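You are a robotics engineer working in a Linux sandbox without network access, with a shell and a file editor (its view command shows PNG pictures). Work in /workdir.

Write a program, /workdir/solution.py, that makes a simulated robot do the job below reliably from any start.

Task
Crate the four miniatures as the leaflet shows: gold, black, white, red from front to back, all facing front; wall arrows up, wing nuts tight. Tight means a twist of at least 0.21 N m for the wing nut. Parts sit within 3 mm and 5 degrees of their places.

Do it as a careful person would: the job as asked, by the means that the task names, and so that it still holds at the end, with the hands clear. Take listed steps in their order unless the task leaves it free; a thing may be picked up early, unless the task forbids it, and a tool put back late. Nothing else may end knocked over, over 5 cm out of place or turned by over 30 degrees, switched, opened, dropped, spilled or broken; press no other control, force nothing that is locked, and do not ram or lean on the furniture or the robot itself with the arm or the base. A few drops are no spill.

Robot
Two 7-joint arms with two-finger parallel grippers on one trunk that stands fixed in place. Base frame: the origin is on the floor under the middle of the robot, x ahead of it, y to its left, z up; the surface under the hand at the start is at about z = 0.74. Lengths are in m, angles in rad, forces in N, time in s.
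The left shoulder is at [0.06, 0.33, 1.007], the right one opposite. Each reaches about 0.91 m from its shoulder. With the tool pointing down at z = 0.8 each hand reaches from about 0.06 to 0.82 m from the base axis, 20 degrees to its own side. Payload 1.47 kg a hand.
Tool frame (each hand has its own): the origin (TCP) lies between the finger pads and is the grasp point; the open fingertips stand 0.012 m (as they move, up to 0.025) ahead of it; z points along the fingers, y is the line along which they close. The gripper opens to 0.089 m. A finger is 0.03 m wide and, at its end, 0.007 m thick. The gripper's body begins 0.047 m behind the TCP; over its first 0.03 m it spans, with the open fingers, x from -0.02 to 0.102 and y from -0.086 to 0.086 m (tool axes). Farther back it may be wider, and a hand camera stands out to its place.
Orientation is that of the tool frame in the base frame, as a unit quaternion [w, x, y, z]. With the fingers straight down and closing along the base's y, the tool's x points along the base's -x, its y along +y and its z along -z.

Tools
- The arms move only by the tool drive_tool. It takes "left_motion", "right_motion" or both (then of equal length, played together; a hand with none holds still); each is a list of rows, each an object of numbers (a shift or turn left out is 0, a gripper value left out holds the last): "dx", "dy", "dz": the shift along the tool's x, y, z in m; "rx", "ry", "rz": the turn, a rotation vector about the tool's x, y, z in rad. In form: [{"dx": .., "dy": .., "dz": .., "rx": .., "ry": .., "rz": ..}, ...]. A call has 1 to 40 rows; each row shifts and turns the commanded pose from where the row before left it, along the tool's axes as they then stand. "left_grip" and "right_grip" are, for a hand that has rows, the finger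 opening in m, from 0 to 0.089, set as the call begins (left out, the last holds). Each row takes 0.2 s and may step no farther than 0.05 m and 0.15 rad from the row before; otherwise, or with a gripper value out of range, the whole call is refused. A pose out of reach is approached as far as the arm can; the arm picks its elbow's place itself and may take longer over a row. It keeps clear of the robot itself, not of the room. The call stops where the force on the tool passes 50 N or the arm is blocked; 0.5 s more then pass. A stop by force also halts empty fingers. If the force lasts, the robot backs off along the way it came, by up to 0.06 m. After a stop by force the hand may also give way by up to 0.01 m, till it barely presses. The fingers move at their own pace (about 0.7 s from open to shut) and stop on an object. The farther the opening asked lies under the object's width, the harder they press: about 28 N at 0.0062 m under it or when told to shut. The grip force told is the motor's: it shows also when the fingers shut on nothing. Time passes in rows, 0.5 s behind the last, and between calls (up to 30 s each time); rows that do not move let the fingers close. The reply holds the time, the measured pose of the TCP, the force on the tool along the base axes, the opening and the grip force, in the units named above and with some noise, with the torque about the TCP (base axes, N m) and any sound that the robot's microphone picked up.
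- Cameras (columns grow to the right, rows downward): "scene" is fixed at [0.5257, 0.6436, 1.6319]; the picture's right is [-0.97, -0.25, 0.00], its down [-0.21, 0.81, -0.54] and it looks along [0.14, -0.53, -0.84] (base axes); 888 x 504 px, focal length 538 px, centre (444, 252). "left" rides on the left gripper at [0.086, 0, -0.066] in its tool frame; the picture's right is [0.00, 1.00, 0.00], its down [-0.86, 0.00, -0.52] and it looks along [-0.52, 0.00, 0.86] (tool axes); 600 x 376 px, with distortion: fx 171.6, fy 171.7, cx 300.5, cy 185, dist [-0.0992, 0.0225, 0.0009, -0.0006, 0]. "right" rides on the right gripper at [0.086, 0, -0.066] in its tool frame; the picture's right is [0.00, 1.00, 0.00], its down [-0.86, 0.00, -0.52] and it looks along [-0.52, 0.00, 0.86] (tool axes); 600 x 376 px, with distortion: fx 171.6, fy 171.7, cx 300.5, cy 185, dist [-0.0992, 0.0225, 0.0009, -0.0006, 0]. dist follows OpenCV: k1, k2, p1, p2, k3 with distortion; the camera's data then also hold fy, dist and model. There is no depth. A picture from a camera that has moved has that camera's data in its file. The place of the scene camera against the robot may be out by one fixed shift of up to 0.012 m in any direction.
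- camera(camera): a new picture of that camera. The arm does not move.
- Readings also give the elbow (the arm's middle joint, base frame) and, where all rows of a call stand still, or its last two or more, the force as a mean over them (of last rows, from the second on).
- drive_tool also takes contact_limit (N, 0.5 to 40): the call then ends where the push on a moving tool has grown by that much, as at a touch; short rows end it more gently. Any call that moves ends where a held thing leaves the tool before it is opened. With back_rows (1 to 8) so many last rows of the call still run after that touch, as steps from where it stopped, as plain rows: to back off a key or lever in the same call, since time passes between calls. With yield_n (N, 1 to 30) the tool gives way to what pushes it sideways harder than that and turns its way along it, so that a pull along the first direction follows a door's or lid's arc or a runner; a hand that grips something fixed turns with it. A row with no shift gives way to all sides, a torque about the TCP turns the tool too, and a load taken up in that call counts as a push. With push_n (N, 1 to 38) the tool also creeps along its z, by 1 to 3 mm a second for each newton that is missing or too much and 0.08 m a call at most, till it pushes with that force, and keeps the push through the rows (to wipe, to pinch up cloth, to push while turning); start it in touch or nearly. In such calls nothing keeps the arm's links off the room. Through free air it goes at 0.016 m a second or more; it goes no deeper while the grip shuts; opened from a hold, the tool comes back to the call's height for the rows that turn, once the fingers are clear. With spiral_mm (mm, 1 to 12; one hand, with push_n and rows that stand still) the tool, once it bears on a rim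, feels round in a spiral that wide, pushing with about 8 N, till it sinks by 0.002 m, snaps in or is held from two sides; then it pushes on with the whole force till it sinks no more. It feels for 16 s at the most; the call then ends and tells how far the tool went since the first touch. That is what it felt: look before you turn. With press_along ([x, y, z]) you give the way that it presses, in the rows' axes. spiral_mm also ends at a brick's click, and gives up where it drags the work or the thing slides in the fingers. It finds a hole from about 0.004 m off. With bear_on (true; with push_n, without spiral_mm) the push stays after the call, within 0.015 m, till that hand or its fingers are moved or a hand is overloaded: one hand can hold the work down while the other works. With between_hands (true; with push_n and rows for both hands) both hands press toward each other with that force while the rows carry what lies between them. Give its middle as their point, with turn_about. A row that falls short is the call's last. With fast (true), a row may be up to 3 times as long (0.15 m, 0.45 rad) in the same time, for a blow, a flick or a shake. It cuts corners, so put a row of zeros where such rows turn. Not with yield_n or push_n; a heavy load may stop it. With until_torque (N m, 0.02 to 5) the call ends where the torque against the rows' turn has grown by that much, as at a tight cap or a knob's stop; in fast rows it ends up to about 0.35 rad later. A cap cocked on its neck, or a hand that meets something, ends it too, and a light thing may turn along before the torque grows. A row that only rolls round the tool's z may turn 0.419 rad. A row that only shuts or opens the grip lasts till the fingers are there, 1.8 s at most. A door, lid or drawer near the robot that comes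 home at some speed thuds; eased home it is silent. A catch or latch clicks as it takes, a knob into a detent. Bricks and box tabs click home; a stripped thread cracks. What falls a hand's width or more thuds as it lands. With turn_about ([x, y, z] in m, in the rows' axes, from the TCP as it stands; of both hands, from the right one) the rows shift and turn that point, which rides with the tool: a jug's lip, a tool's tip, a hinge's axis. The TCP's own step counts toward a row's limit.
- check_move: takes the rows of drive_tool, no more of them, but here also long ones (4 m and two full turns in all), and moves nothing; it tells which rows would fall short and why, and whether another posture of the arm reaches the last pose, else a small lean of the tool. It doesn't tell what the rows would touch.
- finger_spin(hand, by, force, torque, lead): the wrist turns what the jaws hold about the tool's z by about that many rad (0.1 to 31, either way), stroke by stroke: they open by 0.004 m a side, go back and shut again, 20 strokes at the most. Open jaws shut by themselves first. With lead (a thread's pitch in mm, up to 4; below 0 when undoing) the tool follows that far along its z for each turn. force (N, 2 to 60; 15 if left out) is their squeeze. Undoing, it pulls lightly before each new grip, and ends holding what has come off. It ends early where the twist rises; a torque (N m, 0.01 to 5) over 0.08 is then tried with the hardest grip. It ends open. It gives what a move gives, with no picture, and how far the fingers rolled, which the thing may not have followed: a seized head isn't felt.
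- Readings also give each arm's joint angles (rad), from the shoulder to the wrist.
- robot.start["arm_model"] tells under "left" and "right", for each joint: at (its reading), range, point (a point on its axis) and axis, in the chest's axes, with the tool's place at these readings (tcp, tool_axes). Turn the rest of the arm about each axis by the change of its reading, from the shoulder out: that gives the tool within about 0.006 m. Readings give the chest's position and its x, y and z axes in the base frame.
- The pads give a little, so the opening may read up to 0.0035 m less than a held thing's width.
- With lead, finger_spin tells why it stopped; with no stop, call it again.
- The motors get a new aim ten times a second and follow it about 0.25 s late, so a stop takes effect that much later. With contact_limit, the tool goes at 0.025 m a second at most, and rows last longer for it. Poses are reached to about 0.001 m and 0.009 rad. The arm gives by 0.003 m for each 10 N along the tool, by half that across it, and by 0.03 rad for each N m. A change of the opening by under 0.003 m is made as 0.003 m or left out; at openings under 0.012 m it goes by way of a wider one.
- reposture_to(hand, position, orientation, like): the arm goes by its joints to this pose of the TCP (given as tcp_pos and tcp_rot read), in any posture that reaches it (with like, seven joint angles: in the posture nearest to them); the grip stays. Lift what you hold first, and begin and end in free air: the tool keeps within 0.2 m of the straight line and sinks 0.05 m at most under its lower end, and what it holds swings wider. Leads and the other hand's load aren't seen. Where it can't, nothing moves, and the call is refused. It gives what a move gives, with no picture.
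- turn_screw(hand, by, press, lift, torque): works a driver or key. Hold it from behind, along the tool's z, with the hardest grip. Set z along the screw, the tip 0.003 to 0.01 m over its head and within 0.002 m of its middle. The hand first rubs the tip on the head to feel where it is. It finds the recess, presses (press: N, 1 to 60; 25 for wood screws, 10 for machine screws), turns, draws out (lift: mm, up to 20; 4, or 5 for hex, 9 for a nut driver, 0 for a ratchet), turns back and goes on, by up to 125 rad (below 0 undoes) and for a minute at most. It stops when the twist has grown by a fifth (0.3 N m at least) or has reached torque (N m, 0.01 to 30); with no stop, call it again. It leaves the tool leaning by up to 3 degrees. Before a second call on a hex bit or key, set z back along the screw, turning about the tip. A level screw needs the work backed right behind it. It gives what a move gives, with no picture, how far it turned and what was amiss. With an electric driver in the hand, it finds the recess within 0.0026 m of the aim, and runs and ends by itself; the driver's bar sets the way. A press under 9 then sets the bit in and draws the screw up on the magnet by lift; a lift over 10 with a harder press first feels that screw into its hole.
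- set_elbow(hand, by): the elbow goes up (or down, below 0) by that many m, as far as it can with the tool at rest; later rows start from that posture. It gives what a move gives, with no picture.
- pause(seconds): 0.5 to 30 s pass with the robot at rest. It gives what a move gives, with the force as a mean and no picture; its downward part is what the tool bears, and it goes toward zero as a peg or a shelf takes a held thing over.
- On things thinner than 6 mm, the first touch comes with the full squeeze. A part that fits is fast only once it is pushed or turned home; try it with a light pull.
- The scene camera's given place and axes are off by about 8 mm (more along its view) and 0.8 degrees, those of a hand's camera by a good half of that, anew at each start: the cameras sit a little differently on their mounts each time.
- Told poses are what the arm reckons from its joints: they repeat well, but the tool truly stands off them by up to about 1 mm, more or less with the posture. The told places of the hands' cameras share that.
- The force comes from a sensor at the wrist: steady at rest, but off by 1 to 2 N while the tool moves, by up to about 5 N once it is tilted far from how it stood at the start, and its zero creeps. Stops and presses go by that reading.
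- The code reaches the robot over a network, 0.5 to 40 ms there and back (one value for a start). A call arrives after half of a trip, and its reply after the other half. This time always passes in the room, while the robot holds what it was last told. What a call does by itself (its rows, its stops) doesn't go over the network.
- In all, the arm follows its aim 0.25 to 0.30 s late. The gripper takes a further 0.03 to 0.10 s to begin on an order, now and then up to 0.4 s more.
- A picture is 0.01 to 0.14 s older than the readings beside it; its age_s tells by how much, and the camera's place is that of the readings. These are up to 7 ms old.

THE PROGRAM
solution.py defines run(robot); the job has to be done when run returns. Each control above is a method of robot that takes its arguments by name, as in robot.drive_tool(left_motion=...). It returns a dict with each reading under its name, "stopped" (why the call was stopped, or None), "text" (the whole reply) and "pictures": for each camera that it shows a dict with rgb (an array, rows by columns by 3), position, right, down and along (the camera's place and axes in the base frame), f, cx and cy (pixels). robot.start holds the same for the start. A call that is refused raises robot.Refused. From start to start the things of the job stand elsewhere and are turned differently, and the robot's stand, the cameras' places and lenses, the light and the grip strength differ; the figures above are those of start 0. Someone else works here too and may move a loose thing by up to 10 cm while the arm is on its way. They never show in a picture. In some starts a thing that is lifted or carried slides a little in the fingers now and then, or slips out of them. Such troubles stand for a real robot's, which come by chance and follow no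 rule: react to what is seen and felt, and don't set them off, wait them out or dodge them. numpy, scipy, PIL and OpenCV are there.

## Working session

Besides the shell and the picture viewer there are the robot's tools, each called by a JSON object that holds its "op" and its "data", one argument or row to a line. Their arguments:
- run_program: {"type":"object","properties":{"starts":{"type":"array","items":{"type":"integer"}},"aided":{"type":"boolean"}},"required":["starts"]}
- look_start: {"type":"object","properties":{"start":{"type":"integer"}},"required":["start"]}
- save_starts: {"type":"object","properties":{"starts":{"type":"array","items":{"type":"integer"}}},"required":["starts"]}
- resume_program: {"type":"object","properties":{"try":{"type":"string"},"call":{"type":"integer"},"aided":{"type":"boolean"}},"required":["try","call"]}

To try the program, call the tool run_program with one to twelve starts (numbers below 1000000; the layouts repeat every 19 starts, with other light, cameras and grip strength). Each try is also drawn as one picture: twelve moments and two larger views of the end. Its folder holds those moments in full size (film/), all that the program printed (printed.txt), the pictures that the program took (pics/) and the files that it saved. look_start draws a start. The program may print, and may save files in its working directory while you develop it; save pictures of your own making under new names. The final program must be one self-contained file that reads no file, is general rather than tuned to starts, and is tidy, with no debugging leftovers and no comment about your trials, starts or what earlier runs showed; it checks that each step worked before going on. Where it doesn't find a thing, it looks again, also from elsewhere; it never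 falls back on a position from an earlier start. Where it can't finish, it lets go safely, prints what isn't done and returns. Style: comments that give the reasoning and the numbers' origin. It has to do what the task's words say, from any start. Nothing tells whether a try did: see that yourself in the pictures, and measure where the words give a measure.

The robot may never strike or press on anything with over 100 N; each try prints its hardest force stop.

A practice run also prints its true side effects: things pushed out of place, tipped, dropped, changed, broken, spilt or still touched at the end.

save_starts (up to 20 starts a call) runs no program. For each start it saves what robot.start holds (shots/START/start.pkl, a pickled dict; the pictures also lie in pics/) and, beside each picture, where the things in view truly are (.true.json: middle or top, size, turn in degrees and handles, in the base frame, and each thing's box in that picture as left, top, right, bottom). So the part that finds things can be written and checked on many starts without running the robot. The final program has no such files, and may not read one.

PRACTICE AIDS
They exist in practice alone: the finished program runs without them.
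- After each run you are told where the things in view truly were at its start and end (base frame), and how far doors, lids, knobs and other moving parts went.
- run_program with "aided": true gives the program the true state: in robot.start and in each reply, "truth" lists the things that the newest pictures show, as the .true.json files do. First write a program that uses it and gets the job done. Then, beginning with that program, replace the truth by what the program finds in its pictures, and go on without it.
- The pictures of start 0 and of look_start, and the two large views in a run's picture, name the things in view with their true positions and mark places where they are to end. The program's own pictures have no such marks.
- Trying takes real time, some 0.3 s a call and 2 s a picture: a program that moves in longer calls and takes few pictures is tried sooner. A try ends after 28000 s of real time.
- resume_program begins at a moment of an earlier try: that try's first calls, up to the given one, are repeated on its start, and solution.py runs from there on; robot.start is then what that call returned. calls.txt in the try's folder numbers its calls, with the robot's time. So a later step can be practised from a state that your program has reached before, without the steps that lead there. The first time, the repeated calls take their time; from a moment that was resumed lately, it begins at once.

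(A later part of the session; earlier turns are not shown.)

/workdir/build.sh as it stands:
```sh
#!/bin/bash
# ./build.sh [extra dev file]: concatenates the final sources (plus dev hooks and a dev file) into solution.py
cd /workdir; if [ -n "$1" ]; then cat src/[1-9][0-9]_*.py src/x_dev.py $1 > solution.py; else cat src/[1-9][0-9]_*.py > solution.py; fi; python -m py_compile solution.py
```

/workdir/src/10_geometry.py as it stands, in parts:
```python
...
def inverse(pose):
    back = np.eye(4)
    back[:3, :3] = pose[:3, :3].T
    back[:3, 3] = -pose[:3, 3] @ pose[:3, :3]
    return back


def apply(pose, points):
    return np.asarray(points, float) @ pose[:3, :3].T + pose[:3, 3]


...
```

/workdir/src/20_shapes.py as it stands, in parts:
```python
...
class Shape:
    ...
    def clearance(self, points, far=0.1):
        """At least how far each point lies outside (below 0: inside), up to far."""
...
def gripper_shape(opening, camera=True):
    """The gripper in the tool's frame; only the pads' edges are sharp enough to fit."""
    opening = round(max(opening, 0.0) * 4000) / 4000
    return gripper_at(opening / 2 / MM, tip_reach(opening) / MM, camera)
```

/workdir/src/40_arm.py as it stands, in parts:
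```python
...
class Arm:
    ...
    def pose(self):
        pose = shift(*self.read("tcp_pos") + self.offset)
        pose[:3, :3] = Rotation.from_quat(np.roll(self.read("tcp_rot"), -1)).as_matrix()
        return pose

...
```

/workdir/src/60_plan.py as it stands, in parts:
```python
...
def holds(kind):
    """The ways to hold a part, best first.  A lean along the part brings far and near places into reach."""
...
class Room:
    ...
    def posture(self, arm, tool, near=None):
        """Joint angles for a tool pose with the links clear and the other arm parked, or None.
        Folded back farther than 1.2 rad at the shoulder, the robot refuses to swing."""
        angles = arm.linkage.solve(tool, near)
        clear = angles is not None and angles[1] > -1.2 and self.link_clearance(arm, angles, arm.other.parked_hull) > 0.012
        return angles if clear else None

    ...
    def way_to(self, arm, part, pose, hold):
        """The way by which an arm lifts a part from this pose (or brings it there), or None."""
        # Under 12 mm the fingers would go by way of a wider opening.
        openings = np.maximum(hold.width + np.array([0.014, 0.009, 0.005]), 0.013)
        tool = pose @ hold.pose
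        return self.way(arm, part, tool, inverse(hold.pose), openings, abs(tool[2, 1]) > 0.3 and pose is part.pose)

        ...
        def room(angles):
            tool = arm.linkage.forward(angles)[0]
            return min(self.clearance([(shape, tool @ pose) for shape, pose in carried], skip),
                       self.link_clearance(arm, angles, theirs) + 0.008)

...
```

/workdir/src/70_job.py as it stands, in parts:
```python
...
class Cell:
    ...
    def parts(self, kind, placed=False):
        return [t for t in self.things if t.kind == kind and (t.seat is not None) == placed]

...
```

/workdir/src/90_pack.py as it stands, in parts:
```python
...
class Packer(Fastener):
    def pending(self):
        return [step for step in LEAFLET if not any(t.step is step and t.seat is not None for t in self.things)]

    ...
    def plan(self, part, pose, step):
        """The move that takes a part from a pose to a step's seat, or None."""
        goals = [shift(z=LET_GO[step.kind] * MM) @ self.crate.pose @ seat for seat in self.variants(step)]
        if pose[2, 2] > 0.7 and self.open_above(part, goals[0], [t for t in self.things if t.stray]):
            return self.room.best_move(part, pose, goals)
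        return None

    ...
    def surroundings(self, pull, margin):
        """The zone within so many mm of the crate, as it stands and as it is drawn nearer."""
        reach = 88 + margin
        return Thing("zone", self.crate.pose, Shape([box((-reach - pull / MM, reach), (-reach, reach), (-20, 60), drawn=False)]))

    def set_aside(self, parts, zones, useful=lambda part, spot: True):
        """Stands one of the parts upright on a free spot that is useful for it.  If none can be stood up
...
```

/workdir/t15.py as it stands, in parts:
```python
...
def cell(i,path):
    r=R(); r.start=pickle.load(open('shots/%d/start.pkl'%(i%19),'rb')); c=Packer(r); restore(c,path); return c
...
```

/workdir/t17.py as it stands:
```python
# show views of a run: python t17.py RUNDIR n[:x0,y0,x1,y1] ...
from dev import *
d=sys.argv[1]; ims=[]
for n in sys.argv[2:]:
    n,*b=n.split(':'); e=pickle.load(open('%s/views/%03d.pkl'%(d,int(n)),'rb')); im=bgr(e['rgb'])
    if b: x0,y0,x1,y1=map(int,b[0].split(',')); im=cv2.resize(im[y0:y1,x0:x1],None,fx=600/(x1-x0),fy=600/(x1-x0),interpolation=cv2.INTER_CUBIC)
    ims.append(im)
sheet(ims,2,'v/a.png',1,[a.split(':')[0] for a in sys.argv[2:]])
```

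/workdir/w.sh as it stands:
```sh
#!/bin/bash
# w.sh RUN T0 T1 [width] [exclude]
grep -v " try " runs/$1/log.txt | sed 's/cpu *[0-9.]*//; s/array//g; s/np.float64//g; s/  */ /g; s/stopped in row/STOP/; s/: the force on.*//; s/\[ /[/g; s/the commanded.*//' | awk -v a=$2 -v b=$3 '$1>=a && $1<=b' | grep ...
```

{"op": "run_program", "data": {
  "starts": [113,114,115,116,117,118,119,120,121,122,123,124]
}}

```text
start 113: the program ran to its end; ended at 2485 s after 1229 calls; force stops 0; side effects: none; picture: runs/040_start113/film.png
truly, at the start (base frame, m): gold framed miniature middle [0.617, 0.27, 0.794], turned -90.0 degrees; crate wall middle [0.697, 0.435, 0.805], turned -90.0 degrees; black framed miniature middle [0.457, 0.27, 0.794], turned -90.0 degrees; crate wall middle [0.617, 0.435, 0.805], turned -90.0 degrees; white framed miniature middle [0.697, 0.27, 0.794], turned -90.0 degrees; crate wall middle [0.537, 0.435, 0.805], turned -90.0 degrees; red framed miniature middle [0.537, 0.27, 0.794], turned -90.0 degrees; crate wall middle [0.457, 0.435, 0.805], turned -90.0 degrees; black foam comb middle [0.492, -0.05, 0.762], turned -90.0 degrees; blue foam comb middle [0.657, -0.05, 0.761], turned -90.0 degrees; lid batten middle [0.499, 0.085, 0.755], turned 0.0 degrees; black foam comb middle [0.492, -0.108, 0.762], turned -90.0 degrees; blue foam comb middle [0.692, -0.118, 0.761], turned -91.0 degrees; lid batten middle [0.403, 0.165, 0.753], turned -170.0 degrees; crate lid middle [0.711, -0.309, 0.763], turned -110.0 degrees; wing nut middle [0.478, -0.203, 0.755], turned 69.0 degrees
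truly, at the end (base frame, m): crate wall middle [0.633, 0.165, 0.827], turned -180.0 degrees; crate wall middle [0.634, 0.012, 0.827], turned -180.0 degrees; crate wall middle [0.558, 0.087, 0.827], turned -90.0 degrees; lid batten middle [0.633, 0.169, 0.895], turned -89.0 degrees; lid batten middle [0.636, 0.008, 0.895], turned -90.0 degrees; crate lid middle [0.635, 0.088, 0.897], turned -90.0 degrees; wing nut middle [0.554, 0.007, 0.91], turned 56.0 degrees; wing nut middle [0.715, 0.008, 0.91], turned 143.0 degrees; wing nut middle [0.553, 0.168, 0.91], turned -34.0 degrees; wing nut middle [0.714, 0.169, 0.91], turned 60.0 degrees
The crate is packed and shut.

start 114: the simulator could not run this start; take another

start 115: the program ran to its end; ended at 2644 s after 1316 calls; force stops 0; side effects: none; picture: runs/040_start115/film.png
truly, at the start (base frame, m): gold framed miniature middle [0.567, 0.27, 0.794], turned -90.0 degrees; crate wall middle [0.647, 0.435, 0.805], turned -90.0 degrees; black framed miniature middle [0.407, 0.27, 0.794], turned -90.0 degrees; crate wall middle [0.567, 0.435, 0.805], turned -90.0 degrees; white framed miniature middle [0.647, 0.27, 0.794], turned -90.0 degrees; crate wall middle [0.487, 0.435, 0.805], turned -90.0 degrees; red framed miniature middle [0.487, 0.27, 0.794], turned -90.0 degrees; crate wall middle [0.407, 0.435, 0.805], turned -90.0 degrees; black foam comb middle [0.442, -0.05, 0.762], turned -90.0 degrees; blue foam comb middle [0.607, -0.05, 0.761], turned -90.0 degrees; lid batten middle [0.449, 0.085, 0.755], turned 0.0 degrees; black foam comb middle [0.344, -0.225, 0.753], turned -1.0 degrees; blue foam comb middle [0.607, -0.108, 0.761], turned -90.0 degrees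; lid batten middle [0.397, 0.085, 0.755], turned 0.0 degrees; crate lid middle [0.656, -0.276, 0.763], turned -94.0 degrees; wing nut middle [0.512, -0.158, 0.756], turned 74.0 degrees
truly, at the end (base frame, m): crate wall middle [0.586, 0.01, 0.827], turned -180.0 degrees; crate wall middle [0.51, 0.086, 0.827], turned -90.0 degrees; lid batten middle [0.586, 0.166, 0.895], turned 90.0 degrees; lid batten middle [0.587, 0.006, 0.895], turned -90.0 degrees; crate lid middle [0.587, 0.086, 0.897], turned -90.0 degrees; wing nut middle [0.506, 0.166, 0.91], turned 52.0 degrees; wing nut middle [0.667, 0.166, 0.91], turned 54.0 degrees; wing nut middle [0.506, 0.005, 0.91], turned 53.0 degrees; wing nut middle [0.667, 0.005, 0.91], turned -40.0 degrees; crating job board middle [0.527, 0.085, 0.754], turned -90.0 degrees; crate base middle [0.586, 0.086, 0.831], turned -90.0 degrees
The crate is packed and shut.

start 116: the program ran to its end; ended at 2107 s after 1065 calls; force stops 0; side effects: none; picture: runs/040_start116/film.png
truly, at the start (base frame, m): gold framed miniature middle [0.517, 0.17, 0.794], turned -90.0 degrees; crate wall middle [0.597, 0.335, 0.805], turned -90.0 degrees; black framed miniature middle [0.357, 0.17, 0.794], turned -90.0 degrees; crate wall middle [0.517, 0.335, 0.805], turned -90.0 degrees; white framed miniature middle [0.597, 0.17, 0.794], turned -90.0 degrees; crate wall middle [0.437, 0.335, 0.805], turned -90.0 degrees; red framed miniature middle [0.437, 0.17, 0.794], turned -90.0 degrees; crate wall middle [0.357, 0.335, 0.805], turned -90.0 degrees; black foam comb middle [0.392, -0.15, 0.762], turned -90.0 degrees; blue foam comb middle [0.557, -0.15, 0.761], turned -90.0 degrees; lid batten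 middle [0.399, -0.015, 0.755], turned 0.0 degrees; black foam comb middle [0.295, -0.313, 0.753], turned 2.0 degrees; blue foam comb middle [0.537, -0.228, 0.761], turned -81.0 degrees; lid batten middle [0.319, 0.022, 0.755], turned 6.0 degrees; crate lid middle [0.613, -0.395, 0.763], turned 41.0 degrees; wing nut middle [0.425, -0.5, 0.747], turned 120.0 degrees
truly, at the end (base frame, m): crate wall middle [0.534, 0.06, 0.827], turned 180.0 degrees; crate wall middle [0.534, -0.092, 0.827], turned 180.0 degrees; crate wall middle [0.458, -0.016, 0.827], turned -90.0 degrees; lid batten middle [0.533, 0.065, 0.895], turned -90.0 degrees; lid batten middle [0.534, -0.096, 0.895], turned -90.0 degrees; crate lid middle [0.535, -0.016, 0.897], turned 90.0 degrees; wing nut middle [0.453, -0.096, 0.91], turned 53.0 degrees; wing nut middle [0.615, 0.064, 0.91], turned -123.0 degrees; wing nut middle [0.614, -0.097, 0.91], turned -125.0 degrees; wing nut middle [0.454, 0.065, 0.91], turned -129.0 degrees
The crate is packed and shut.

start 117: the program ran to its end; ended at 947 s after 410 calls; force stops 0; side effects: none; picture: runs/040_start117/film.png
truly, at the start (base frame, m): gold framed miniature middle [0.467, 0.17, 0.794], turned -90.0 degrees; crate wall middle [0.547, 0.335, 0.805], turned -90.0 degrees; black framed miniature middle [0.307, 0.17, 0.794], turned -90.0 degrees; crate wall middle [0.467, 0.335, 0.805], turned -90.0 degrees; white framed miniature middle [0.547, 0.17, 0.794], turned -90.0 degrees; crate wall middle [0.387, 0.335, 0.805], turned -90.0 degrees; red framed miniature middle [0.387, 0.17, 0.794], turned -90.0 degrees; crate wall middle [0.307, 0.335, 0.805], turned -90.0 degrees; black foam comb middle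 [0.342, -0.15, 0.762], turned -90.0 degrees; blue foam comb middle [0.507, -0.15, 0.761], turned -90.0 degrees; lid batten middle [0.349, -0.015, 0.755], turned 0.0 degrees; black foam comb middle [0.265, -0.362, 0.762], turned -166.0 degrees; blue foam comb middle [0.507, -0.208, 0.761], turned -90.0 degrees; lid batten middle [0.297, -0.015, 0.755], turned 0.0 degrees; crate lid middle [0.487, -0.345, 0.763], turned -90.0 degrees; wing nut middle [0.431, -0.471, 0.747], turned -83.0 degrees
truly, at the end (base frame, m): gold framed miniature middle [0.438, -0.014, 0.826], turned -90.0 degrees; crate wall middle [0.547, 0.335, 0.805], turned -90.0 degrees; black framed miniature middle [0.47, -0.015, 0.826], turned -90.0 degrees; crate wall middle [0.467, 0.335, 0.805], turned -90.0 degrees; white framed miniature middle [0.502, -0.015, 0.826], turned -90.0 degrees; crate wall middle [0.387, 0.335, 0.805], turned -90.0 degrees; red framed miniature middle [0.534, -0.014, 0.826], turned -90.0 degrees; crate wall middle [0.307, 0.335, 0.805], turned -90.0 degrees; black foam comb middle [0.486, 0.026, 0.784], turned -90.0 degrees; blue foam comb middle [0.448, -0.119, 0.761], turned -90.0 degrees; lid batten middle [0.286, -0.214, 0.755], turned 0.0 degrees; black foam comb middle [0.485, -0.055, 0.784], turned -90.0 degrees; blue foam comb middle [0.486, 0.026, 0.869], turned -90.0 degrees; lid batten middle [0.307, -0.005, 0.755], turned 0.0 degrees; crate lid middle [0.488, -0.345, 0.763], turned -90.0 degrees; wing nut middle [0.431, -0.471, 0.747], turned -83.0 degrees
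Stopped: no blue comb can be brought to its place.  Not done: 1 x blue comb, 4 x wall, 1 x lid, 2 x batten, 4 x nut.

start 118: the program ran to its end; ended at 2654 s after 1302 calls; force stops 1, the hardest at 50 N; side effects: none; picture: runs/040_start118/film.png
truly, at the start (base frame, m): gold framed miniature middle [0.567, 0.27, 0.794], turned -90.0 degrees; crate wall middle [0.647, 0.435, 0.805], turned -90.0 degrees; black framed miniature middle [0.407, 0.27, 0.794], turned -90.0 degrees; crate wall middle [0.567, 0.435, 0.805], turned -90.0 degrees; white framed miniature middle [0.647, 0.27, 0.794], turned -90.0 degrees; crate wall middle [0.487, 0.435, 0.805], turned -90.0 degrees; red framed miniature middle [0.487, 0.27, 0.794], turned -90.0 degrees; crate wall middle [0.407, 0.435, 0.805], turned -90.0 degrees; black foam comb middle [0.442, -0.05, 0.762], turned -90.0 degrees; blue foam comb middle [0.607, -0.05, 0.761], turned -90.0 degrees; lid batten middle [0.449, 0.085, 0.755], turned 0.0 degrees; black foam comb middle [0.375, -0.251, 0.762], turned -27.0 degrees; blue foam comb middle [0.607, -0.108, 0.761], turned -90.0 degrees; lid batten middle [0.397, 0.085, 0.755], turned 0.0 degrees; crate lid middle [0.645, -0.261, 0.763], turned 12.0 degrees; wing nut middle [0.51, -0.165, 0.755], turned -161.0 degrees
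truly, at the end (base frame, m): crate wall middle [0.585, 0.16, 0.827], turned -180.0 degrees; crate wall middle [0.585, 0.007, 0.827], turned -180.0 degrees; crate wall middle [0.509, 0.084, 0.827], turned -90.0 degrees; lid batten middle [0.584, 0.164, 0.895], turned 90.0 degrees; lid batten middle [0.585, 0.004, 0.895], turned -90.0 degrees; crate lid middle [0.584, 0.084, 0.897], turned 90.0 degrees; wing nut middle [0.505, 0.003, 0.91], turned -126.0 degrees; wing nut middle [0.666, 0.003, 0.91], turned -35.0 degrees; wing nut middle [0.505, 0.164, 0.91], turned -38.0 degrees; wing nut middle [0.666, 0.164, 0.91], turned -124.0 degrees; crating job board middle [0.527, 0.085, 0.754], turned -90.0 degrees; crate base middle [0.585, 0.084, 0.831], turned -90.0 degrees
The crate is packed and shut.

start 119: the program ran to its end; ended at 2408 s after 1166 calls; force stops 0; side effects: none; picture: runs/040_start119/film.png
truly, at the start (base frame, m): gold framed miniature middle [0.467, 0.27, 0.794], turned -90.0 degrees; crate wall middle [0.547, 0.435, 0.805], turned -90.0 degrees; black framed miniature middle [0.307, 0.27, 0.794], turned -90.0 degrees; crate wall middle [0.467, 0.435, 0.805], turned -90.0 degrees; white framed miniature middle [0.547, 0.27, 0.794], turned -90.0 degrees; crate wall middle [0.387, 0.435, 0.805], turned -90.0 degrees; red framed miniature middle [0.387, 0.27, 0.794], turned -90.0 degrees; crate wall middle [0.307, 0.435, 0.805], turned -90.0 degrees; black foam comb middle [0.356, 0.002, 0.762], turned 11.0 degrees; blue foam comb middle [0.507, -0.05, 0.761], turned -90.0 degrees; lid batten middle [0.344, 0.193, 0.755], turned -2.0 degrees; black foam comb middle [0.245, -0.308, 0.759], turned 165.0 degrees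; blue foam comb middle [0.583, -0.114, 0.761], turned -113.0 degrees; lid batten middle [0.297, 0.085, 0.755], turned 0.0 degrees; crate lid middle [0.48, -0.302, 0.763], turned 125.0 degrees; wing nut middle [0.327, -0.17, 0.758], turned 0.0 degrees
truly, at the end (base frame, m): crate wall middle [0.486, 0.009, 0.827], turned -180.0 degrees; crate wall middle [0.409, 0.085, 0.827], turned -90.0 degrees; lid batten middle [0.486, 0.006, 0.895], turned -90.0 degrees; lid batten middle [0.485, 0.165, 0.895], turned 90.0 degrees; crate lid middle [0.486, 0.087, 0.897], turned 90.0 degrees; wing nut middle [0.405, 0.005, 0.91], turned 52.0 degrees; wing nut middle [0.404, 0.166, 0.91], turned 142.0 degrees; wing nut middle [0.566, 0.005, 0.91], turned -39.0 degrees; wing nut middle [0.565, 0.166, 0.91], turned 53.0 degrees; crate base middle [0.485, 0.086, 0.831], turned -90.0 degrees; crating job board middle [0.427, 0.085, 0.754], turned -90.0 degrees
The crate is packed and shut.

start 120: the program ran to its end; ended at 2151 s after 1074 calls; force stops 0; side effects: none; picture: runs/040_start120/film.png
truly, at the start (base frame, m): gold framed miniature middle [0.517, 0.27, 0.794], turned -90.0 degrees; crate wall middle [0.597, 0.435, 0.805], turned -90.0 degrees; black framed miniature middle [0.357, 0.27, 0.794], turned -90.0 degrees; crate wall middle [0.517, 0.435, 0.805], turned -90.0 degrees; white framed miniature middle [0.597, 0.27, 0.794], turned -90.0 degrees; crate wall middle [0.437, 0.435, 0.805], turned -90.0 degrees; red framed miniature middle [0.437, 0.27, 0.794], turned -90.0 degrees; crate wall middle [0.357, 0.435, 0.805], turned -90.0 degrees; black foam comb middle [0.392, -0.05, 0.762], turned -90.0 degrees; blue foam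 comb middle [0.557, -0.05, 0.761], turned -90.0 degrees; lid batten middle [0.399, 0.085, 0.755], turned 0.0 degrees; black foam comb middle [0.305, -0.177, 0.76], turned 12.0 degrees; blue foam comb middle [0.606, -0.146, 0.761], turned 81.0 degrees; lid batten middle [0.347, 0.085, 0.755], turned 0.0 degrees; crate lid middle [0.53, -0.335, 0.763], turned 105.0 degrees; wing nut middle [0.374, -0.283, 0.756], turned 78.0 degrees
truly, at the end (base frame, m): crate wall middle [0.533, 0.162, 0.827], turned 180.0 degrees; crate wall middle [0.533, 0.009, 0.827], turned -180.0 degrees; crate wall middle [0.458, 0.086, 0.827], turned -90.0 degrees; lid batten middle [0.533, 0.166, 0.895], turned -90.0 degrees; lid batten middle [0.533, 0.006, 0.895], turned -90.0 degrees; crate lid middle [0.534, 0.087, 0.897], turned 90.0 degrees; wing nut middle [0.453, 0.167, 0.91], turned 50.0 degrees; wing nut middle [0.614, 0.167, 0.91], turned -33.0 degrees; wing nut middle [0.453, 0.006, 0.91], turned 50.0 degrees; wing nut middle [0.614, 0.006, 0.91], turned 51.0 degrees; crating job board middle [0.477, 0.085, 0.754], turned -90.0 degrees; crate base middle [0.534, 0.086, 0.831], turned -90.0 degrees
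The crate is packed and shut.

start 121: the program ran to its end; ended at 2468 s after 1167 calls; force stops 0; side effects: none; picture: runs/040_start121/film.png
truly, at the start (base frame, m): gold framed miniature middle [0.617, 0.22, 0.794], turned -90.0 degrees; crate wall middle [0.697, 0.385, 0.805], turned -90.0 degrees; black framed miniature middle [0.457, 0.22, 0.794], turned -90.0 degrees; crate wall middle [0.617, 0.385, 0.805], turned -90.0 degrees; white framed miniature middle [0.697, 0.22, 0.794], turned -90.0 degrees; crate wall middle [0.537, 0.385, 0.805], turned -90.0 degrees; red framed miniature middle [0.537, 0.22, 0.794], turned -90.0 degrees; crate wall middle [0.457, 0.385, 0.805], turned -90.0 degrees; black foam comb middle [0.492, -0.1, 0.762], turned -90.0 degrees; blue foam comb middle [0.657, -0.1, 0.761], turned -90.0 degrees; lid batten middle [0.499, 0.035, 0.755], turned 0.0 degrees; black foam comb middle [0.492, -0.158, 0.762], turned -90.0 degrees; blue foam comb middle [0.657, -0.158, 0.761], turned -90.0 degrees; lid batten middle [0.447, 0.035, 0.755], turned 0.0 degrees; crate lid middle [0.716, -0.33, 0.763], turned 103.0 degrees; wing nut middle [0.583, -0.402, 0.748], turned -106.0 degrees
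truly, at the end (base frame, m): crate wall middle [0.587, 0.113, 0.827], turned 180.0 degrees; crate wall middle [0.587, -0.04, 0.827], turned 180.0 degrees; crate wall middle [0.512, 0.036, 0.827], turned -90.0 degrees; lid batten middle [0.588, -0.044, 0.895], turned -90.0 degrees; lid batten middle [0.587, 0.117, 0.895], turned -90.0 degrees; crate lid middle [0.589, 0.036, 0.897], turned 90.0 degrees; wing nut middle [0.583, -0.403, 0.747], turned -107.0 degrees; wing nut middle [0.507, -0.044, 0.91], turned -127.0 degrees; wing nut middle [0.668, 0.117, 0.91], turned -30.0 degrees; wing nut middle [0.507, 0.117, 0.91], turned -37.0 degrees
Stopped: no nut can be brought to its place.  Not done: 1 x nut.

start 122: the simulator could not run this start; take another

start 123: the program ran to its end; ended at 3090 s after 1475 calls; force stops 0; side effects: none; picture: runs/040_start123/film.png
truly, at the start (base frame, m): gold framed miniature middle [0.667, 0.27, 0.794], turned -90.0 degrees; crate wall middle [0.747, 0.435, 0.805], turned -90.0 degrees; black framed miniature middle [0.507, 0.27, 0.794], turned -90.0 degrees; crate wall middle [0.667, 0.435, 0.805], turned -90.0 degrees; white framed miniature middle [0.747, 0.27, 0.794], turned -90.0 degrees; crate wall middle [0.587, 0.435, 0.805], turned -90.0 degrees; red framed miniature middle [0.587, 0.27, 0.794], turned -90.0 degrees; crate wall middle [0.507, 0.435, 0.805], turned -90.0 degrees; black foam comb middle [0.542, -0.05, 0.762], turned -90.0 degrees; blue foam comb middle [0.707, -0.05, 0.761], turned -90.0 degrees; lid batten middle [0.54, 0.101, 0.755], turned 166.0 degrees; black foam comb middle [0.542, -0.108, 0.762], turned -90.0 degrees; blue foam comb middle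 [0.501, -0.321, 0.761], turned 17.0 degrees; lid batten middle [0.475, 0.075, 0.755], turned -1.0 degrees; crate lid middle [0.782, -0.266, 0.763], turned -149.0 degrees; wing nut middle [0.575, -0.176, 0.756], turned 94.0 degrees
truly, at the end (base frame, m): crate wall middle [0.682, 0.16, 0.827], turned 180.0 degrees; crate wall middle [0.605, 0.084, 0.827], turned -90.0 degrees; lid batten middle [0.682, 0.004, 0.895], turned -90.0 degrees; lid batten middle [0.681, 0.164, 0.895], turned 90.0 degrees; crate lid middle [0.683, 0.083, 0.897], turned -90.0 degrees; wing nut middle [0.601, 0.003, 0.91], turned 54.0 degrees; wing nut middle [0.762, 0.002, 0.91], turned -37.0 degrees; wing nut middle [0.602, 0.164, 0.91], turned -35.0 degrees; wing nut middle [0.763, 0.163, 0.91], turned 147.0 degrees
The crate is packed and shut.

start 124: the simulator could not run this start; take another
```

```bash
cd /workdir; cat > ev.sh <<'E'
#!/bin/bash
# ev.sh RUNNO : notable events per start
for d in runs/$1_start*; do echo "== ${d#runs/}"; grep -E "TROUBLE|SOUGHT|RACK|NO ASIDE|fork blocked|go failed|HARD|REFUSED" $d/log.txt 2>/dev/null| sed 's/cpu *[0-9.]*//; s/stopped in row.*//; s/\[[0-9, ]*\]$//; s/array//g; s/\.[0-9][0-9]*//; s/  */ /g' | cut -c1-${W:-135} | head -${N:-8}; done
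E
chmod +x ev.sh; N=10 ./ev.sh 040
```

```text
== 040_start113
1058 TROUBLE the batten is not where it should be None [0.032, 0.0345]
1078 SOUGHT batten [437.64 -34.53 755.51] (([483.68, -43.2 , 747.97]), ([-0.01, 0.1 , 0.99])) 
== 040_start114
== 040_start115
== 040_start116
== 040_start117
 499 TROUBLE the blue comb is not where it should be None [0.0224, 0.0308]
 512 SOUGHT blue comb [ 506.8 -150.01 760.68] (([ 447.78, -119.07, 747.03]), ([ 0. , -0.02, 1. ])) 
 566 NO ASIDE blue comb [([ 447.81, -119.28, 760.67])]
 627 NO ASIDE blue comb [([ 447.81, -119.28, 760.67])]
 663 NO ASIDE blue comb [([ 447.81, -119.28, 760.67])]
 719 NO ASIDE blue comb [([ 447.81, -119.28, 760.67])]
 790 NO ASIDE blue comb [([ 447.81, -119.28, 760.67])]
 790 NO ASIDE nut [([ 430.23, -471.79, 744.76])]
 790 NO ASIDE nut [([ 362.31, -390.82, 755.5 ])]
 790 NO ASIDE nut [([ 327.34, -319.98, 757.42])]
== 040_start118
1024 TROUBLE the lid has left the fingers 
1039 SOUGHT lid [ 644.57 -262.33 762.41] (([ 643.72, -261.37, 749.03]), ([ 0., -0., 1.])) 
1750 TROUBLE the nut is not where it should be None [0.032, 0.0301]
1767 SOUGHT nut [ 449.88 -294.46 757.05] None 
1787 SOUGHT nut [ 446.52 -265.53 748.05] (([ 495.97, -214.1 , 755.26]), ([-0.34, 0.94, -0.02])) 
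2314 HARD right 
== 040_start119
== 040_start120
1351 TROUBLE the nut is not where it should be None [0.032, 0.0191]
1364 SOUGHT nut [ 377.29 -220.25 756.89] (([ 426.63, -292.74, 748.34]), ([ 0., -0., 1.])) 
== 040_start121
1338 TROUBLE the nut is not where it should be None [0.032, 0.0288]
1353 SOUGHT nut [ 528.75 -246.39 756.84] (([ 527.11, -245.5 , 757.3 ]), ([-0.01, 0.88, -0.47])) 
2273 NO ASIDE nut [([ 583.22, -402.59, 745.64])]
2273 TROUBLE no nut can be brought to its place None [0.0191, 0.0191]
2294 SOUGHT nut [ 583.22 -402.59 754.64] (([ 591.52, -405.29, 747.41]), ([-0.35, 0.94, -0.03])) 
2312 NO ASIDE nut [([ 583.24, -402.89, 745.64])]
2312 TROUBLE no nut can be brought to its place None [0.0191, 0.0191]
2334 SOUGHT nut [ 583.24 -402.89 754.64] (([ 591.48, -405.22, 748.32]), ([-0.33, 0.94, -0.01])) 
2347 NO ASIDE nut [([ 582.76, -402.89, 745.64])]
2347 TROUBLE no nut can be brought to its place None [0.0191, 0.0191]
== 040_start122
 245 NO ASIDE batten [([275.91, 224.42, 754.82])]
== 040_start123
 649 TROUBLE the blue comb is not where it should be None [0.0313, 0.032]
 668 SOUGHT blue comb [707.53 -49.26 760.49] (([ 708.96, -107.37, 749.23]), ([-0., 0., 1.])) 
== 040_start124
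```

```bash
cd /workdir && for s in 114 122 124; do echo == $s; ls runs/040_start$s | head -30 | tr '\n' ' '; tail -2 runs/040_start$s/log.txt | cut -c1-150; done; ./w.sh 040_start118 2290 2345 210 | head -20; cat t22.py | head -30
```

```text
== 114
log.txt pics printed.txt solution.py step0.pkl step1.pkl step2.pkl step3.pkl step4.pkl step5.pkl survey.pkl views  558.1 cpu 54.5    shut 16.4 [-1.4  0.4  3. ] 27.6
 560.1 cpu 54.5    lifted [-0.2  0.4 -0.4] 0.0164
== 122
log.txt pics printed.txt solution.py step0.pkl step1.pkl step2.pkl step3.pkl step4.pkl survey.pkl views  447.8 cpu 59.2 SAVE step4
 447.8 cpu 59.5 MOVE miniature gold left cost 0.0 lean 0 open 0.027 0.022 11 9 from [467.6  219.94 793.82]
== 124
log.txt pics printed.txt solution.py step0.pkl step1.pkl step2.pkl step3.pkl step4.pkl survey.pkl views  428.4 cpu 51.6 SAVE step4
 428.4 cpu 51.8 MOVE miniature gold left cost 0.0 lean 0 open 0.027 0.022 11 9 from [517.22 219.81 794.03]
2290.5 ASIDE nut False 90 right cost 22.5 from [371.34 -421.46 745.85] to [446.53 -126.53 754.85]
2306.8 confirm 0.60 130 [-0.58 0.31 -1.02 0.91 3.03 -314.15] views 209
2314.6 down [0.87 -0.02 1.58 0.01 -1.38 2.36] [1.6 0.2 -0.9] None q3 0.11
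2314.6 HARD right STOP 1 (right hand)
2315.8 shut 17.9 [-0.5 1.5 2.9] 28.0
2317.9 lifted [1.6 0.2 -1.2] 0.0179
2338.9 stop [-1.29 0.12 0. ] [0. 0.1 0.2]
2338.9 lowered [-1.29 0.12 0. ] [0. 0.1 0.2] q3 0.01
2340.2 open [1.9 -0.7 0.6]
# top view of a saved state: t22.py PKL... -> v/a.png
from dev import *
def top(path,extra=()):
    s=pickle.load(open(path,'rb')) if isinstance(path,str) else path; im=np.full((480,1000,3),255,np.uint8)
    B=[d['pose'] for d in s['things'] if d['kind']=='board'][0]
    col={'board':(170,220,170),'crate':(100,160,210),'black comb':(0,0,0),'blue comb':(220,100,0),'batten':(30,50,120),'lid':(80,170,230),'nut':(200,0,200),'wall':(60,120,160),'miniature':(0,0,220)}
    for d in sorted(s['things'],key=lambda d:d['kind']!='board'):
        for so in SHAPES[d['kind']].solids:
            p=apply(inverse(B)@d['pose'],so.corners)*1e3; h=cv2.convexHull(np.int32(np.c_[450-p[:,1],230-p[:,0]]))
            cv2.fillConvexPoly(im,h,col[d['kind']]); cv2.polylines(im,[h],True,(60,60,60),1)
    return im
if __name__=='__main__': sheet([top(p) for p in sys.argv[1:]],2,'v/a.png',0.7,[p.split('/')[1] for p in sys.argv[1:]])
```

```bash
cd /workdir && for s in 113 114 115 116 117 118 119 120 121 122 123 124; do echo $s $(stat -c %y runs/040_start$s/views/000.pkl | cut -c12-19) $(stat -c %y runs/040_start$s/log.txt | cut -c12-19); done; cat runs/040_start122/printed.txt | tail -3; grep -n -A3 -B3 "STOP\|stop" runs/040_start118/calls.txt | head -12; ./build.sh; python t22.py runs/040_start117/end.pkl runs/040_start121/end.pkl
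```

```text
113 13:38:58 14:29:57
114 13:38:57 13:48:41
115 13:39:23 14:32:15
116 13:39:22 14:24:51
117 13:38:58 14:06:33
118 13:39:23 14:32:40
119 13:38:59 14:30:11
120 13:39:54 14:27:10
121 13:39:53 14:30:22
122 13:39:23 13:48:36
123 13:39:52 14:37:41
124 13:39:52 13:48:40
```

View /workdir/v/a.png

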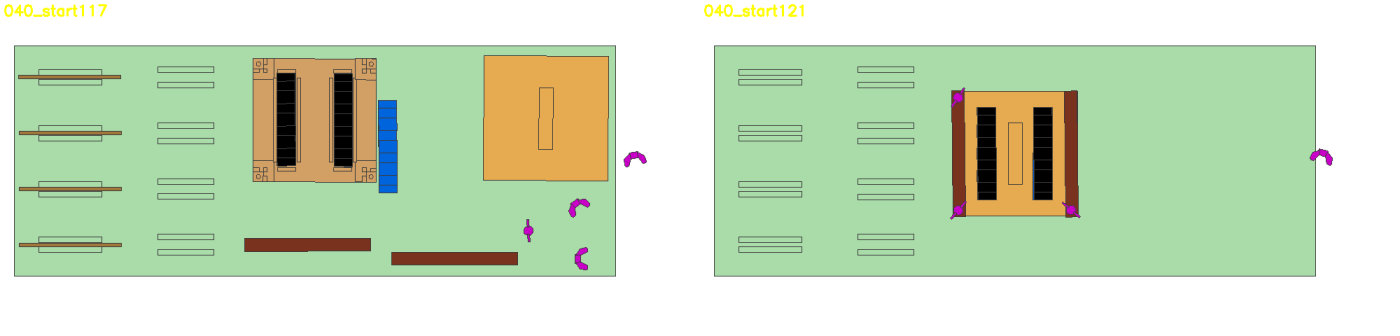

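```bash
cd /workdir && grep -n "def tip_reach" -A42 src/20_shapes.py; grep -n "^MAT\|BOARD_RIM\|BOARD_THICK =" src/20_shapes.py | head -4; cat > t43.py <<'E'
from t15 import *
c=cell(121,'runs/040_start121/end.pkl'); c.__class__=Dry
p=c.parts('nut')[0]; print(np.round(apply(inverse(c.board.pose),p.middle)*1000), np.round(np.array(c.edges)*1000), np.round(apply(inverse(c.board.pose),apply(p.pose,p.shape.skin)).max(0)*1000))
hs=[h for h in holds('nut') if abs((p.pose@h.pose)[2,2])>.8]
n=[0,0,0,0]
for h in hs:
    tool=p.pose@h.pose; n[0]+=1
    if c.room.posture(c.right,tool) is None: continue
    n[1]+=1
    if c.room.clearance([(gripper_shape(h.width+.005),tool)],[p],.003)>c.room.CLOSE: n[2]+=1
    if c.room.way_to(c.right,p,p.pose,h): n[3]+=1; print(h.cost)
print(n)
print(c.set_aside([p],[c.surroundings(0,52)],lambda part,spot:c.plan(part,spot,c.pending()[0])))
E
python t43.py
```

```text
208:def tip_reach(opening):
209-    """How far the fingertips stand ahead of the TCP: they swing on 55 mm links,
210-    which gives the stated 12 mm when open and 25 mm when nearly shut."""
211-    return np.sqrt(0.055 ** 2 - (opening / 2 - 0.009) ** 2) - 0.030
212-
213-
214-@functools.lru_cache(maxsize=None)
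215-def gripper_at(half, tip, camera):
216-    solids = [Solid([(x * sx, y * sy, z) for sx, sy in CORNERS
217-                     for x, y, z in ((24, 52, -45), (40, 52, -160))], drawn=False)]
218-    if camera:      # with its stalk, and the block on the other side
219-        solids += [slab(((75, -72), (96, -60), (108, -81), (87, -94)), (-13, 13), drawn=False),
220-                   slab(((30, -125), (30, -108), (75, -76), (80, -88)), (-5, 5), drawn=False),
221-                   box((-56, -25), (-22, 22), (-120, -78), drawn=False)]
222-    for side in SIDES:
223-        def out(*ys):
224-            return [side * (half + y) for y in ys]
225-
226-        knuckle = (list(itertools.product((-16, 16), out(1, 16), (tip - 38, tip - 58)))
227-                   + list(itertools.product((-10, 10), out(np.clip(88 - half, 42, 51)), (tip - 64, tip - 84)))
228-                   + list(itertools.product((-16, 16), (side * 15, side * 35), (-50,))))
229-        solids += [box((-15, 15), out(0, 7), (tip - 38, tip)),
230-                   box((-12, 12), out(7, 13), (tip - 38, tip - 12), drawn=False),
231-                   Solid(knuckle, drawn=False)]
232-    return Shape(solids, spacing=2.0)
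233-
234-
235-def gripper_shape(opening, camera=True):
236-    """The gripper in the tool's frame; only the pads' edges are sharp enough to fit."""
237-    opening = round(max(opening, 0.0) * 4000) / 4000
238-    return gripper_at(opening / 2 / MM, tip_reach(opening) / MM, camera)
179:MAT, BOARD_RIM, BOARD_THICK = (156.7, 422.0), 8.0, 9.0
185:    x1, y1 = np.add(MAT, BOARD_RIM)
[   7. -439.   -2.] [-216. -600.] [  17. -421.    5.]
[156, 125, 0, 0]
NO ASIDE nut [array([ 583.1 , -403.02,  745.64])]
False
```

```bash
cd /workdir && sed -n 1,16p src/x24.py; cat src/x18.py; cat t35.py | head -30
```

```text
import glob
def load_survey(c,robot):
    for p in sorted(glob.glob('/workdir/runs/0[23][2384]_start*/survey.pkl'))[::-1]:
        v=pickle.load(open(p.replace('survey.pkl','views/000.pkl'),'rb'))
        if np.abs(v['rgb'].astype(float)-robot.start['pictures']['left']['rgb']).mean()<3 and np.allclose(v['focal'][0],robot.start['pictures']['left']['f']):
            restore(c,p); note('FROM',p); return
    raise RuntimeError('no survey')
def run(robot):
    c=Packer(robot); note('CELL',c); load_survey(c,robot)
    def job(nut):
        if c.stand_up(nut): return False
        if nut.pose[2,2]>.7: return True
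        return not c.set_aside([nut],[c.surroundings(0,52)])
    def up(nut):
        for k in range(6):
def run(robot):
    c=Packer(robot); note('CELL',c); restore(c,'/workdir/runs/025_start62/k1.pkl')
    mv=Arm.move
    def m(s,*a,**k):
        r=mv(s,*a,**k)
        if k.get('contact_limit')==12: note('      v',s.look().n,s.reply['stopped'])
        return r
    Arm.move=m
    try:
        for k in range(2):
            c.persist(lambda:0); note('SAVE','k%d'%k); s=[t for t in c.things if t.stray]
            if not s: break
            try: c.rescue(s[0])
            except Trouble as e: note('TROUBLE',e)
    except Exception: note(traceback.format_exc())
    note('SAVE','end')
from t15 import *
c=cell(62,'runs/025_start62/k1.pkl'); p=[t for t in c.things if t.stray][0]
for h in plate_holds('miniature'):
    if h.stages:
        for a in c.arms:
            tool=p.pose@h.stages[0][0]
            if a.linkage.may_reach(tool) and c.room.ways_from(a,p,p.pose,h): print(a.hand,'%.1f'%h.cost,tool[:3,2],apply(h.pose,(0,0,.024))*1e3,'%.3f'%h.stages[0][1])
```

```bash
cd /workdir && ls runs/034_start98/*.pkl | tr '\n' ' '; grep -n "SOUGHT\|RACK\|stray" runs/034_start98/log.txt | head -5 | cut -c1-200; python t22.py runs/034_start98/end.pkl runs/025_start62/k1.pkl; cp v/a.png v/b.png; python t17.py runs/034_start98 $(grep -m1 SOUGHT runs/034_start98/log.txt | sed 's/.*\[\([0-9, ]*\)\]$/\1/; s/,//g' | cut -d' ' -f1,3)
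```

```text
runs/034_start98/end.pkl runs/034_start98/step0.pkl runs/034_start98/step1.pkl runs/034_start98/step10.pkl runs/034_start98/step2.pkl runs/034_start98/step3.pkl runs/034_start98/step4.pkl runs/034_start98/step5.pkl runs/034_start98/step6.pkl runs/034_start98/step7.pkl runs/034_start98/step8.pkl runs/034_start98/step9.pkl runs/034_start98/survey.pkl 249: 825.3 cpu 94.3 SOUGHT wall [506.77  94.54 804.9 ] (array([570.39, 188.79, 767.59]), array([ 0.23, -0.97, -0.08])) [96, 97, 98, 99, 100]
251: 825.3 cpu 94.6    stray True
254: 825.3 cpu109.6 NO RACK wall None
255: 825.3 cpu109.8 RACK wall None (0,) left cost 0.0 stages 0 tool z [-0. -0. -1.] to [307.65 335.48 748.19]
284: 917.1 cpu117.6 SOUGHT wall [307.99 335.83 804.25] (array([307.9 , 334.85, 746.09]), array([0., 0., 1.])) [106, 107, 108, 109, 110]
```

View /workdir/v/b.png

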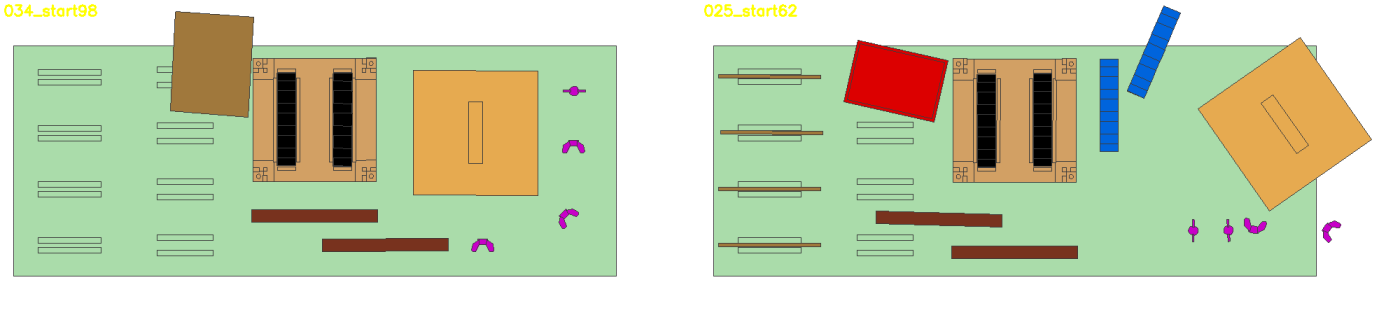

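View /workdir/v/a.png

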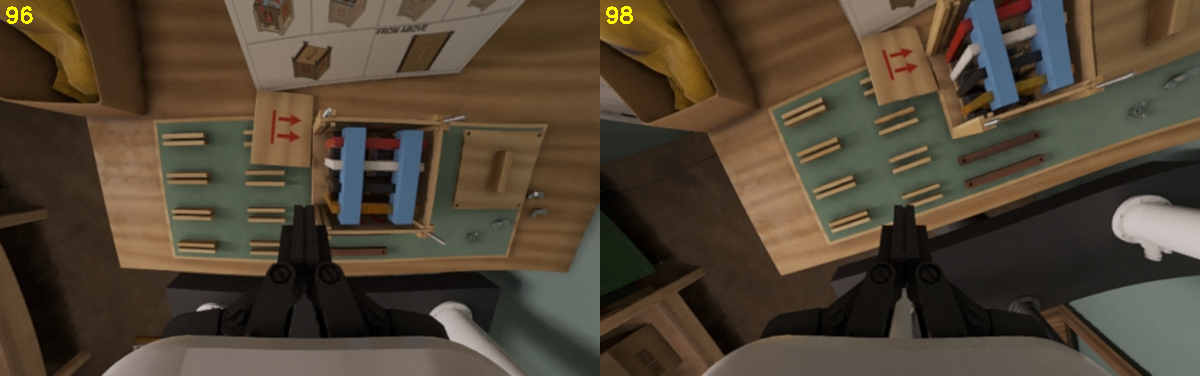

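```bash
cd /workdir && grep -n "^class Thing" -A42 src/30_fit.py src/20_shapes.py | cut -d- -f3- | head -60; grep -n "^def overhangs" -A5 src/50_find.py; grep -n "^def pointing_down" -A8 src/10_geometry.py; grep -n "def may_reach" -A8 src/40_arm.py
```

```text
src/30_fit.py:5:class Thing:
    """Something with a pose: a part in the base frame, or fixed to the tool of the hand
    that holds it.  A camera's mount is a thing without a shape."""

    def __init__(self, kind, pose, shape=None):
        self.kind, self.pose, self.hand = kind, pose, None
        self.shape = shape or SHAPES.get(kind)
        self.colour = self.boxed = self.box = None
        self.move = None        # the last move that was begun with it
        self.refuge = None      # while it is held: a pose where it can be put down, and the way there
        self.seat = None        # once it is packed, its pose in the crate's frame
        self.step = None        # the leaflet's step for which it was last packed
        self.vague = kind == "nut"      # it needs a closer look before it is grasped
        self.lost = False       # it has to be sought
        self.stray = False      # it leans or lies on other things, or stands the wrong way up
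        self.made_way = []      # the parts for whose sake it has been moved
        self.turns, self.tight = 0.0, False     # how far a nut has been screwed on

    @property
    def middle(self):
        return apply(self.pose, self.shape.bounds.mean(0))

    @property
    def extent(self):
        """The lowest and highest corner of an upright box round it."""
        if self.boxed is not self.pose:
            corners = apply(self.pose, self.shape.corners)
            self.boxed, self.box = self.pose, (corners.min(0), corners.max(0))
        return self.box

    def distance(self, points):
        """At least how far the nearest of the points lies outside it, up to 0.05 m."""
        return self.shape.clearance(apply(inverse(self.pose), points), 0.05).min()


def about_middle(thing, turned):
    """A turn about a thing's middle, in its own frame."""
    middle = shift(*thing.shape.bounds.mean(0))
    return middle @ turned @ inverse(middle)


class View:
    """A hand camera's picture, with the tool's pose and the gripper as it then stood."""
161:def overhangs(thing, board):
162-    corners = apply(inverse(board.pose) @ thing.pose, thing.shape.corners)
163-    return (np.abs(corners[:, :2]) / MM - MAT).max() > BOARD_RIM
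164-
165-
166-def rests_plainly(thing, board):
73:    def may_reach(self, pose):
74-        """A quick test: the tool doesn't point upward, and the wrist is within the stretched arm's length."""
75-        x, y, z = apply(inverse(pose), self.shoulder)
76-        return pose[2, 2] < -0.3 and np.hypot(np.hypot(x, y) - self.beside, z - self.behind) < self.stretch
77-
78-    def solve(self, pose, near=None):
79-        """The elbow-up joint angles for a pose, or None where it lies beyond safe reach."""
80-        if not self.may_reach(pose):
81-            return None
```

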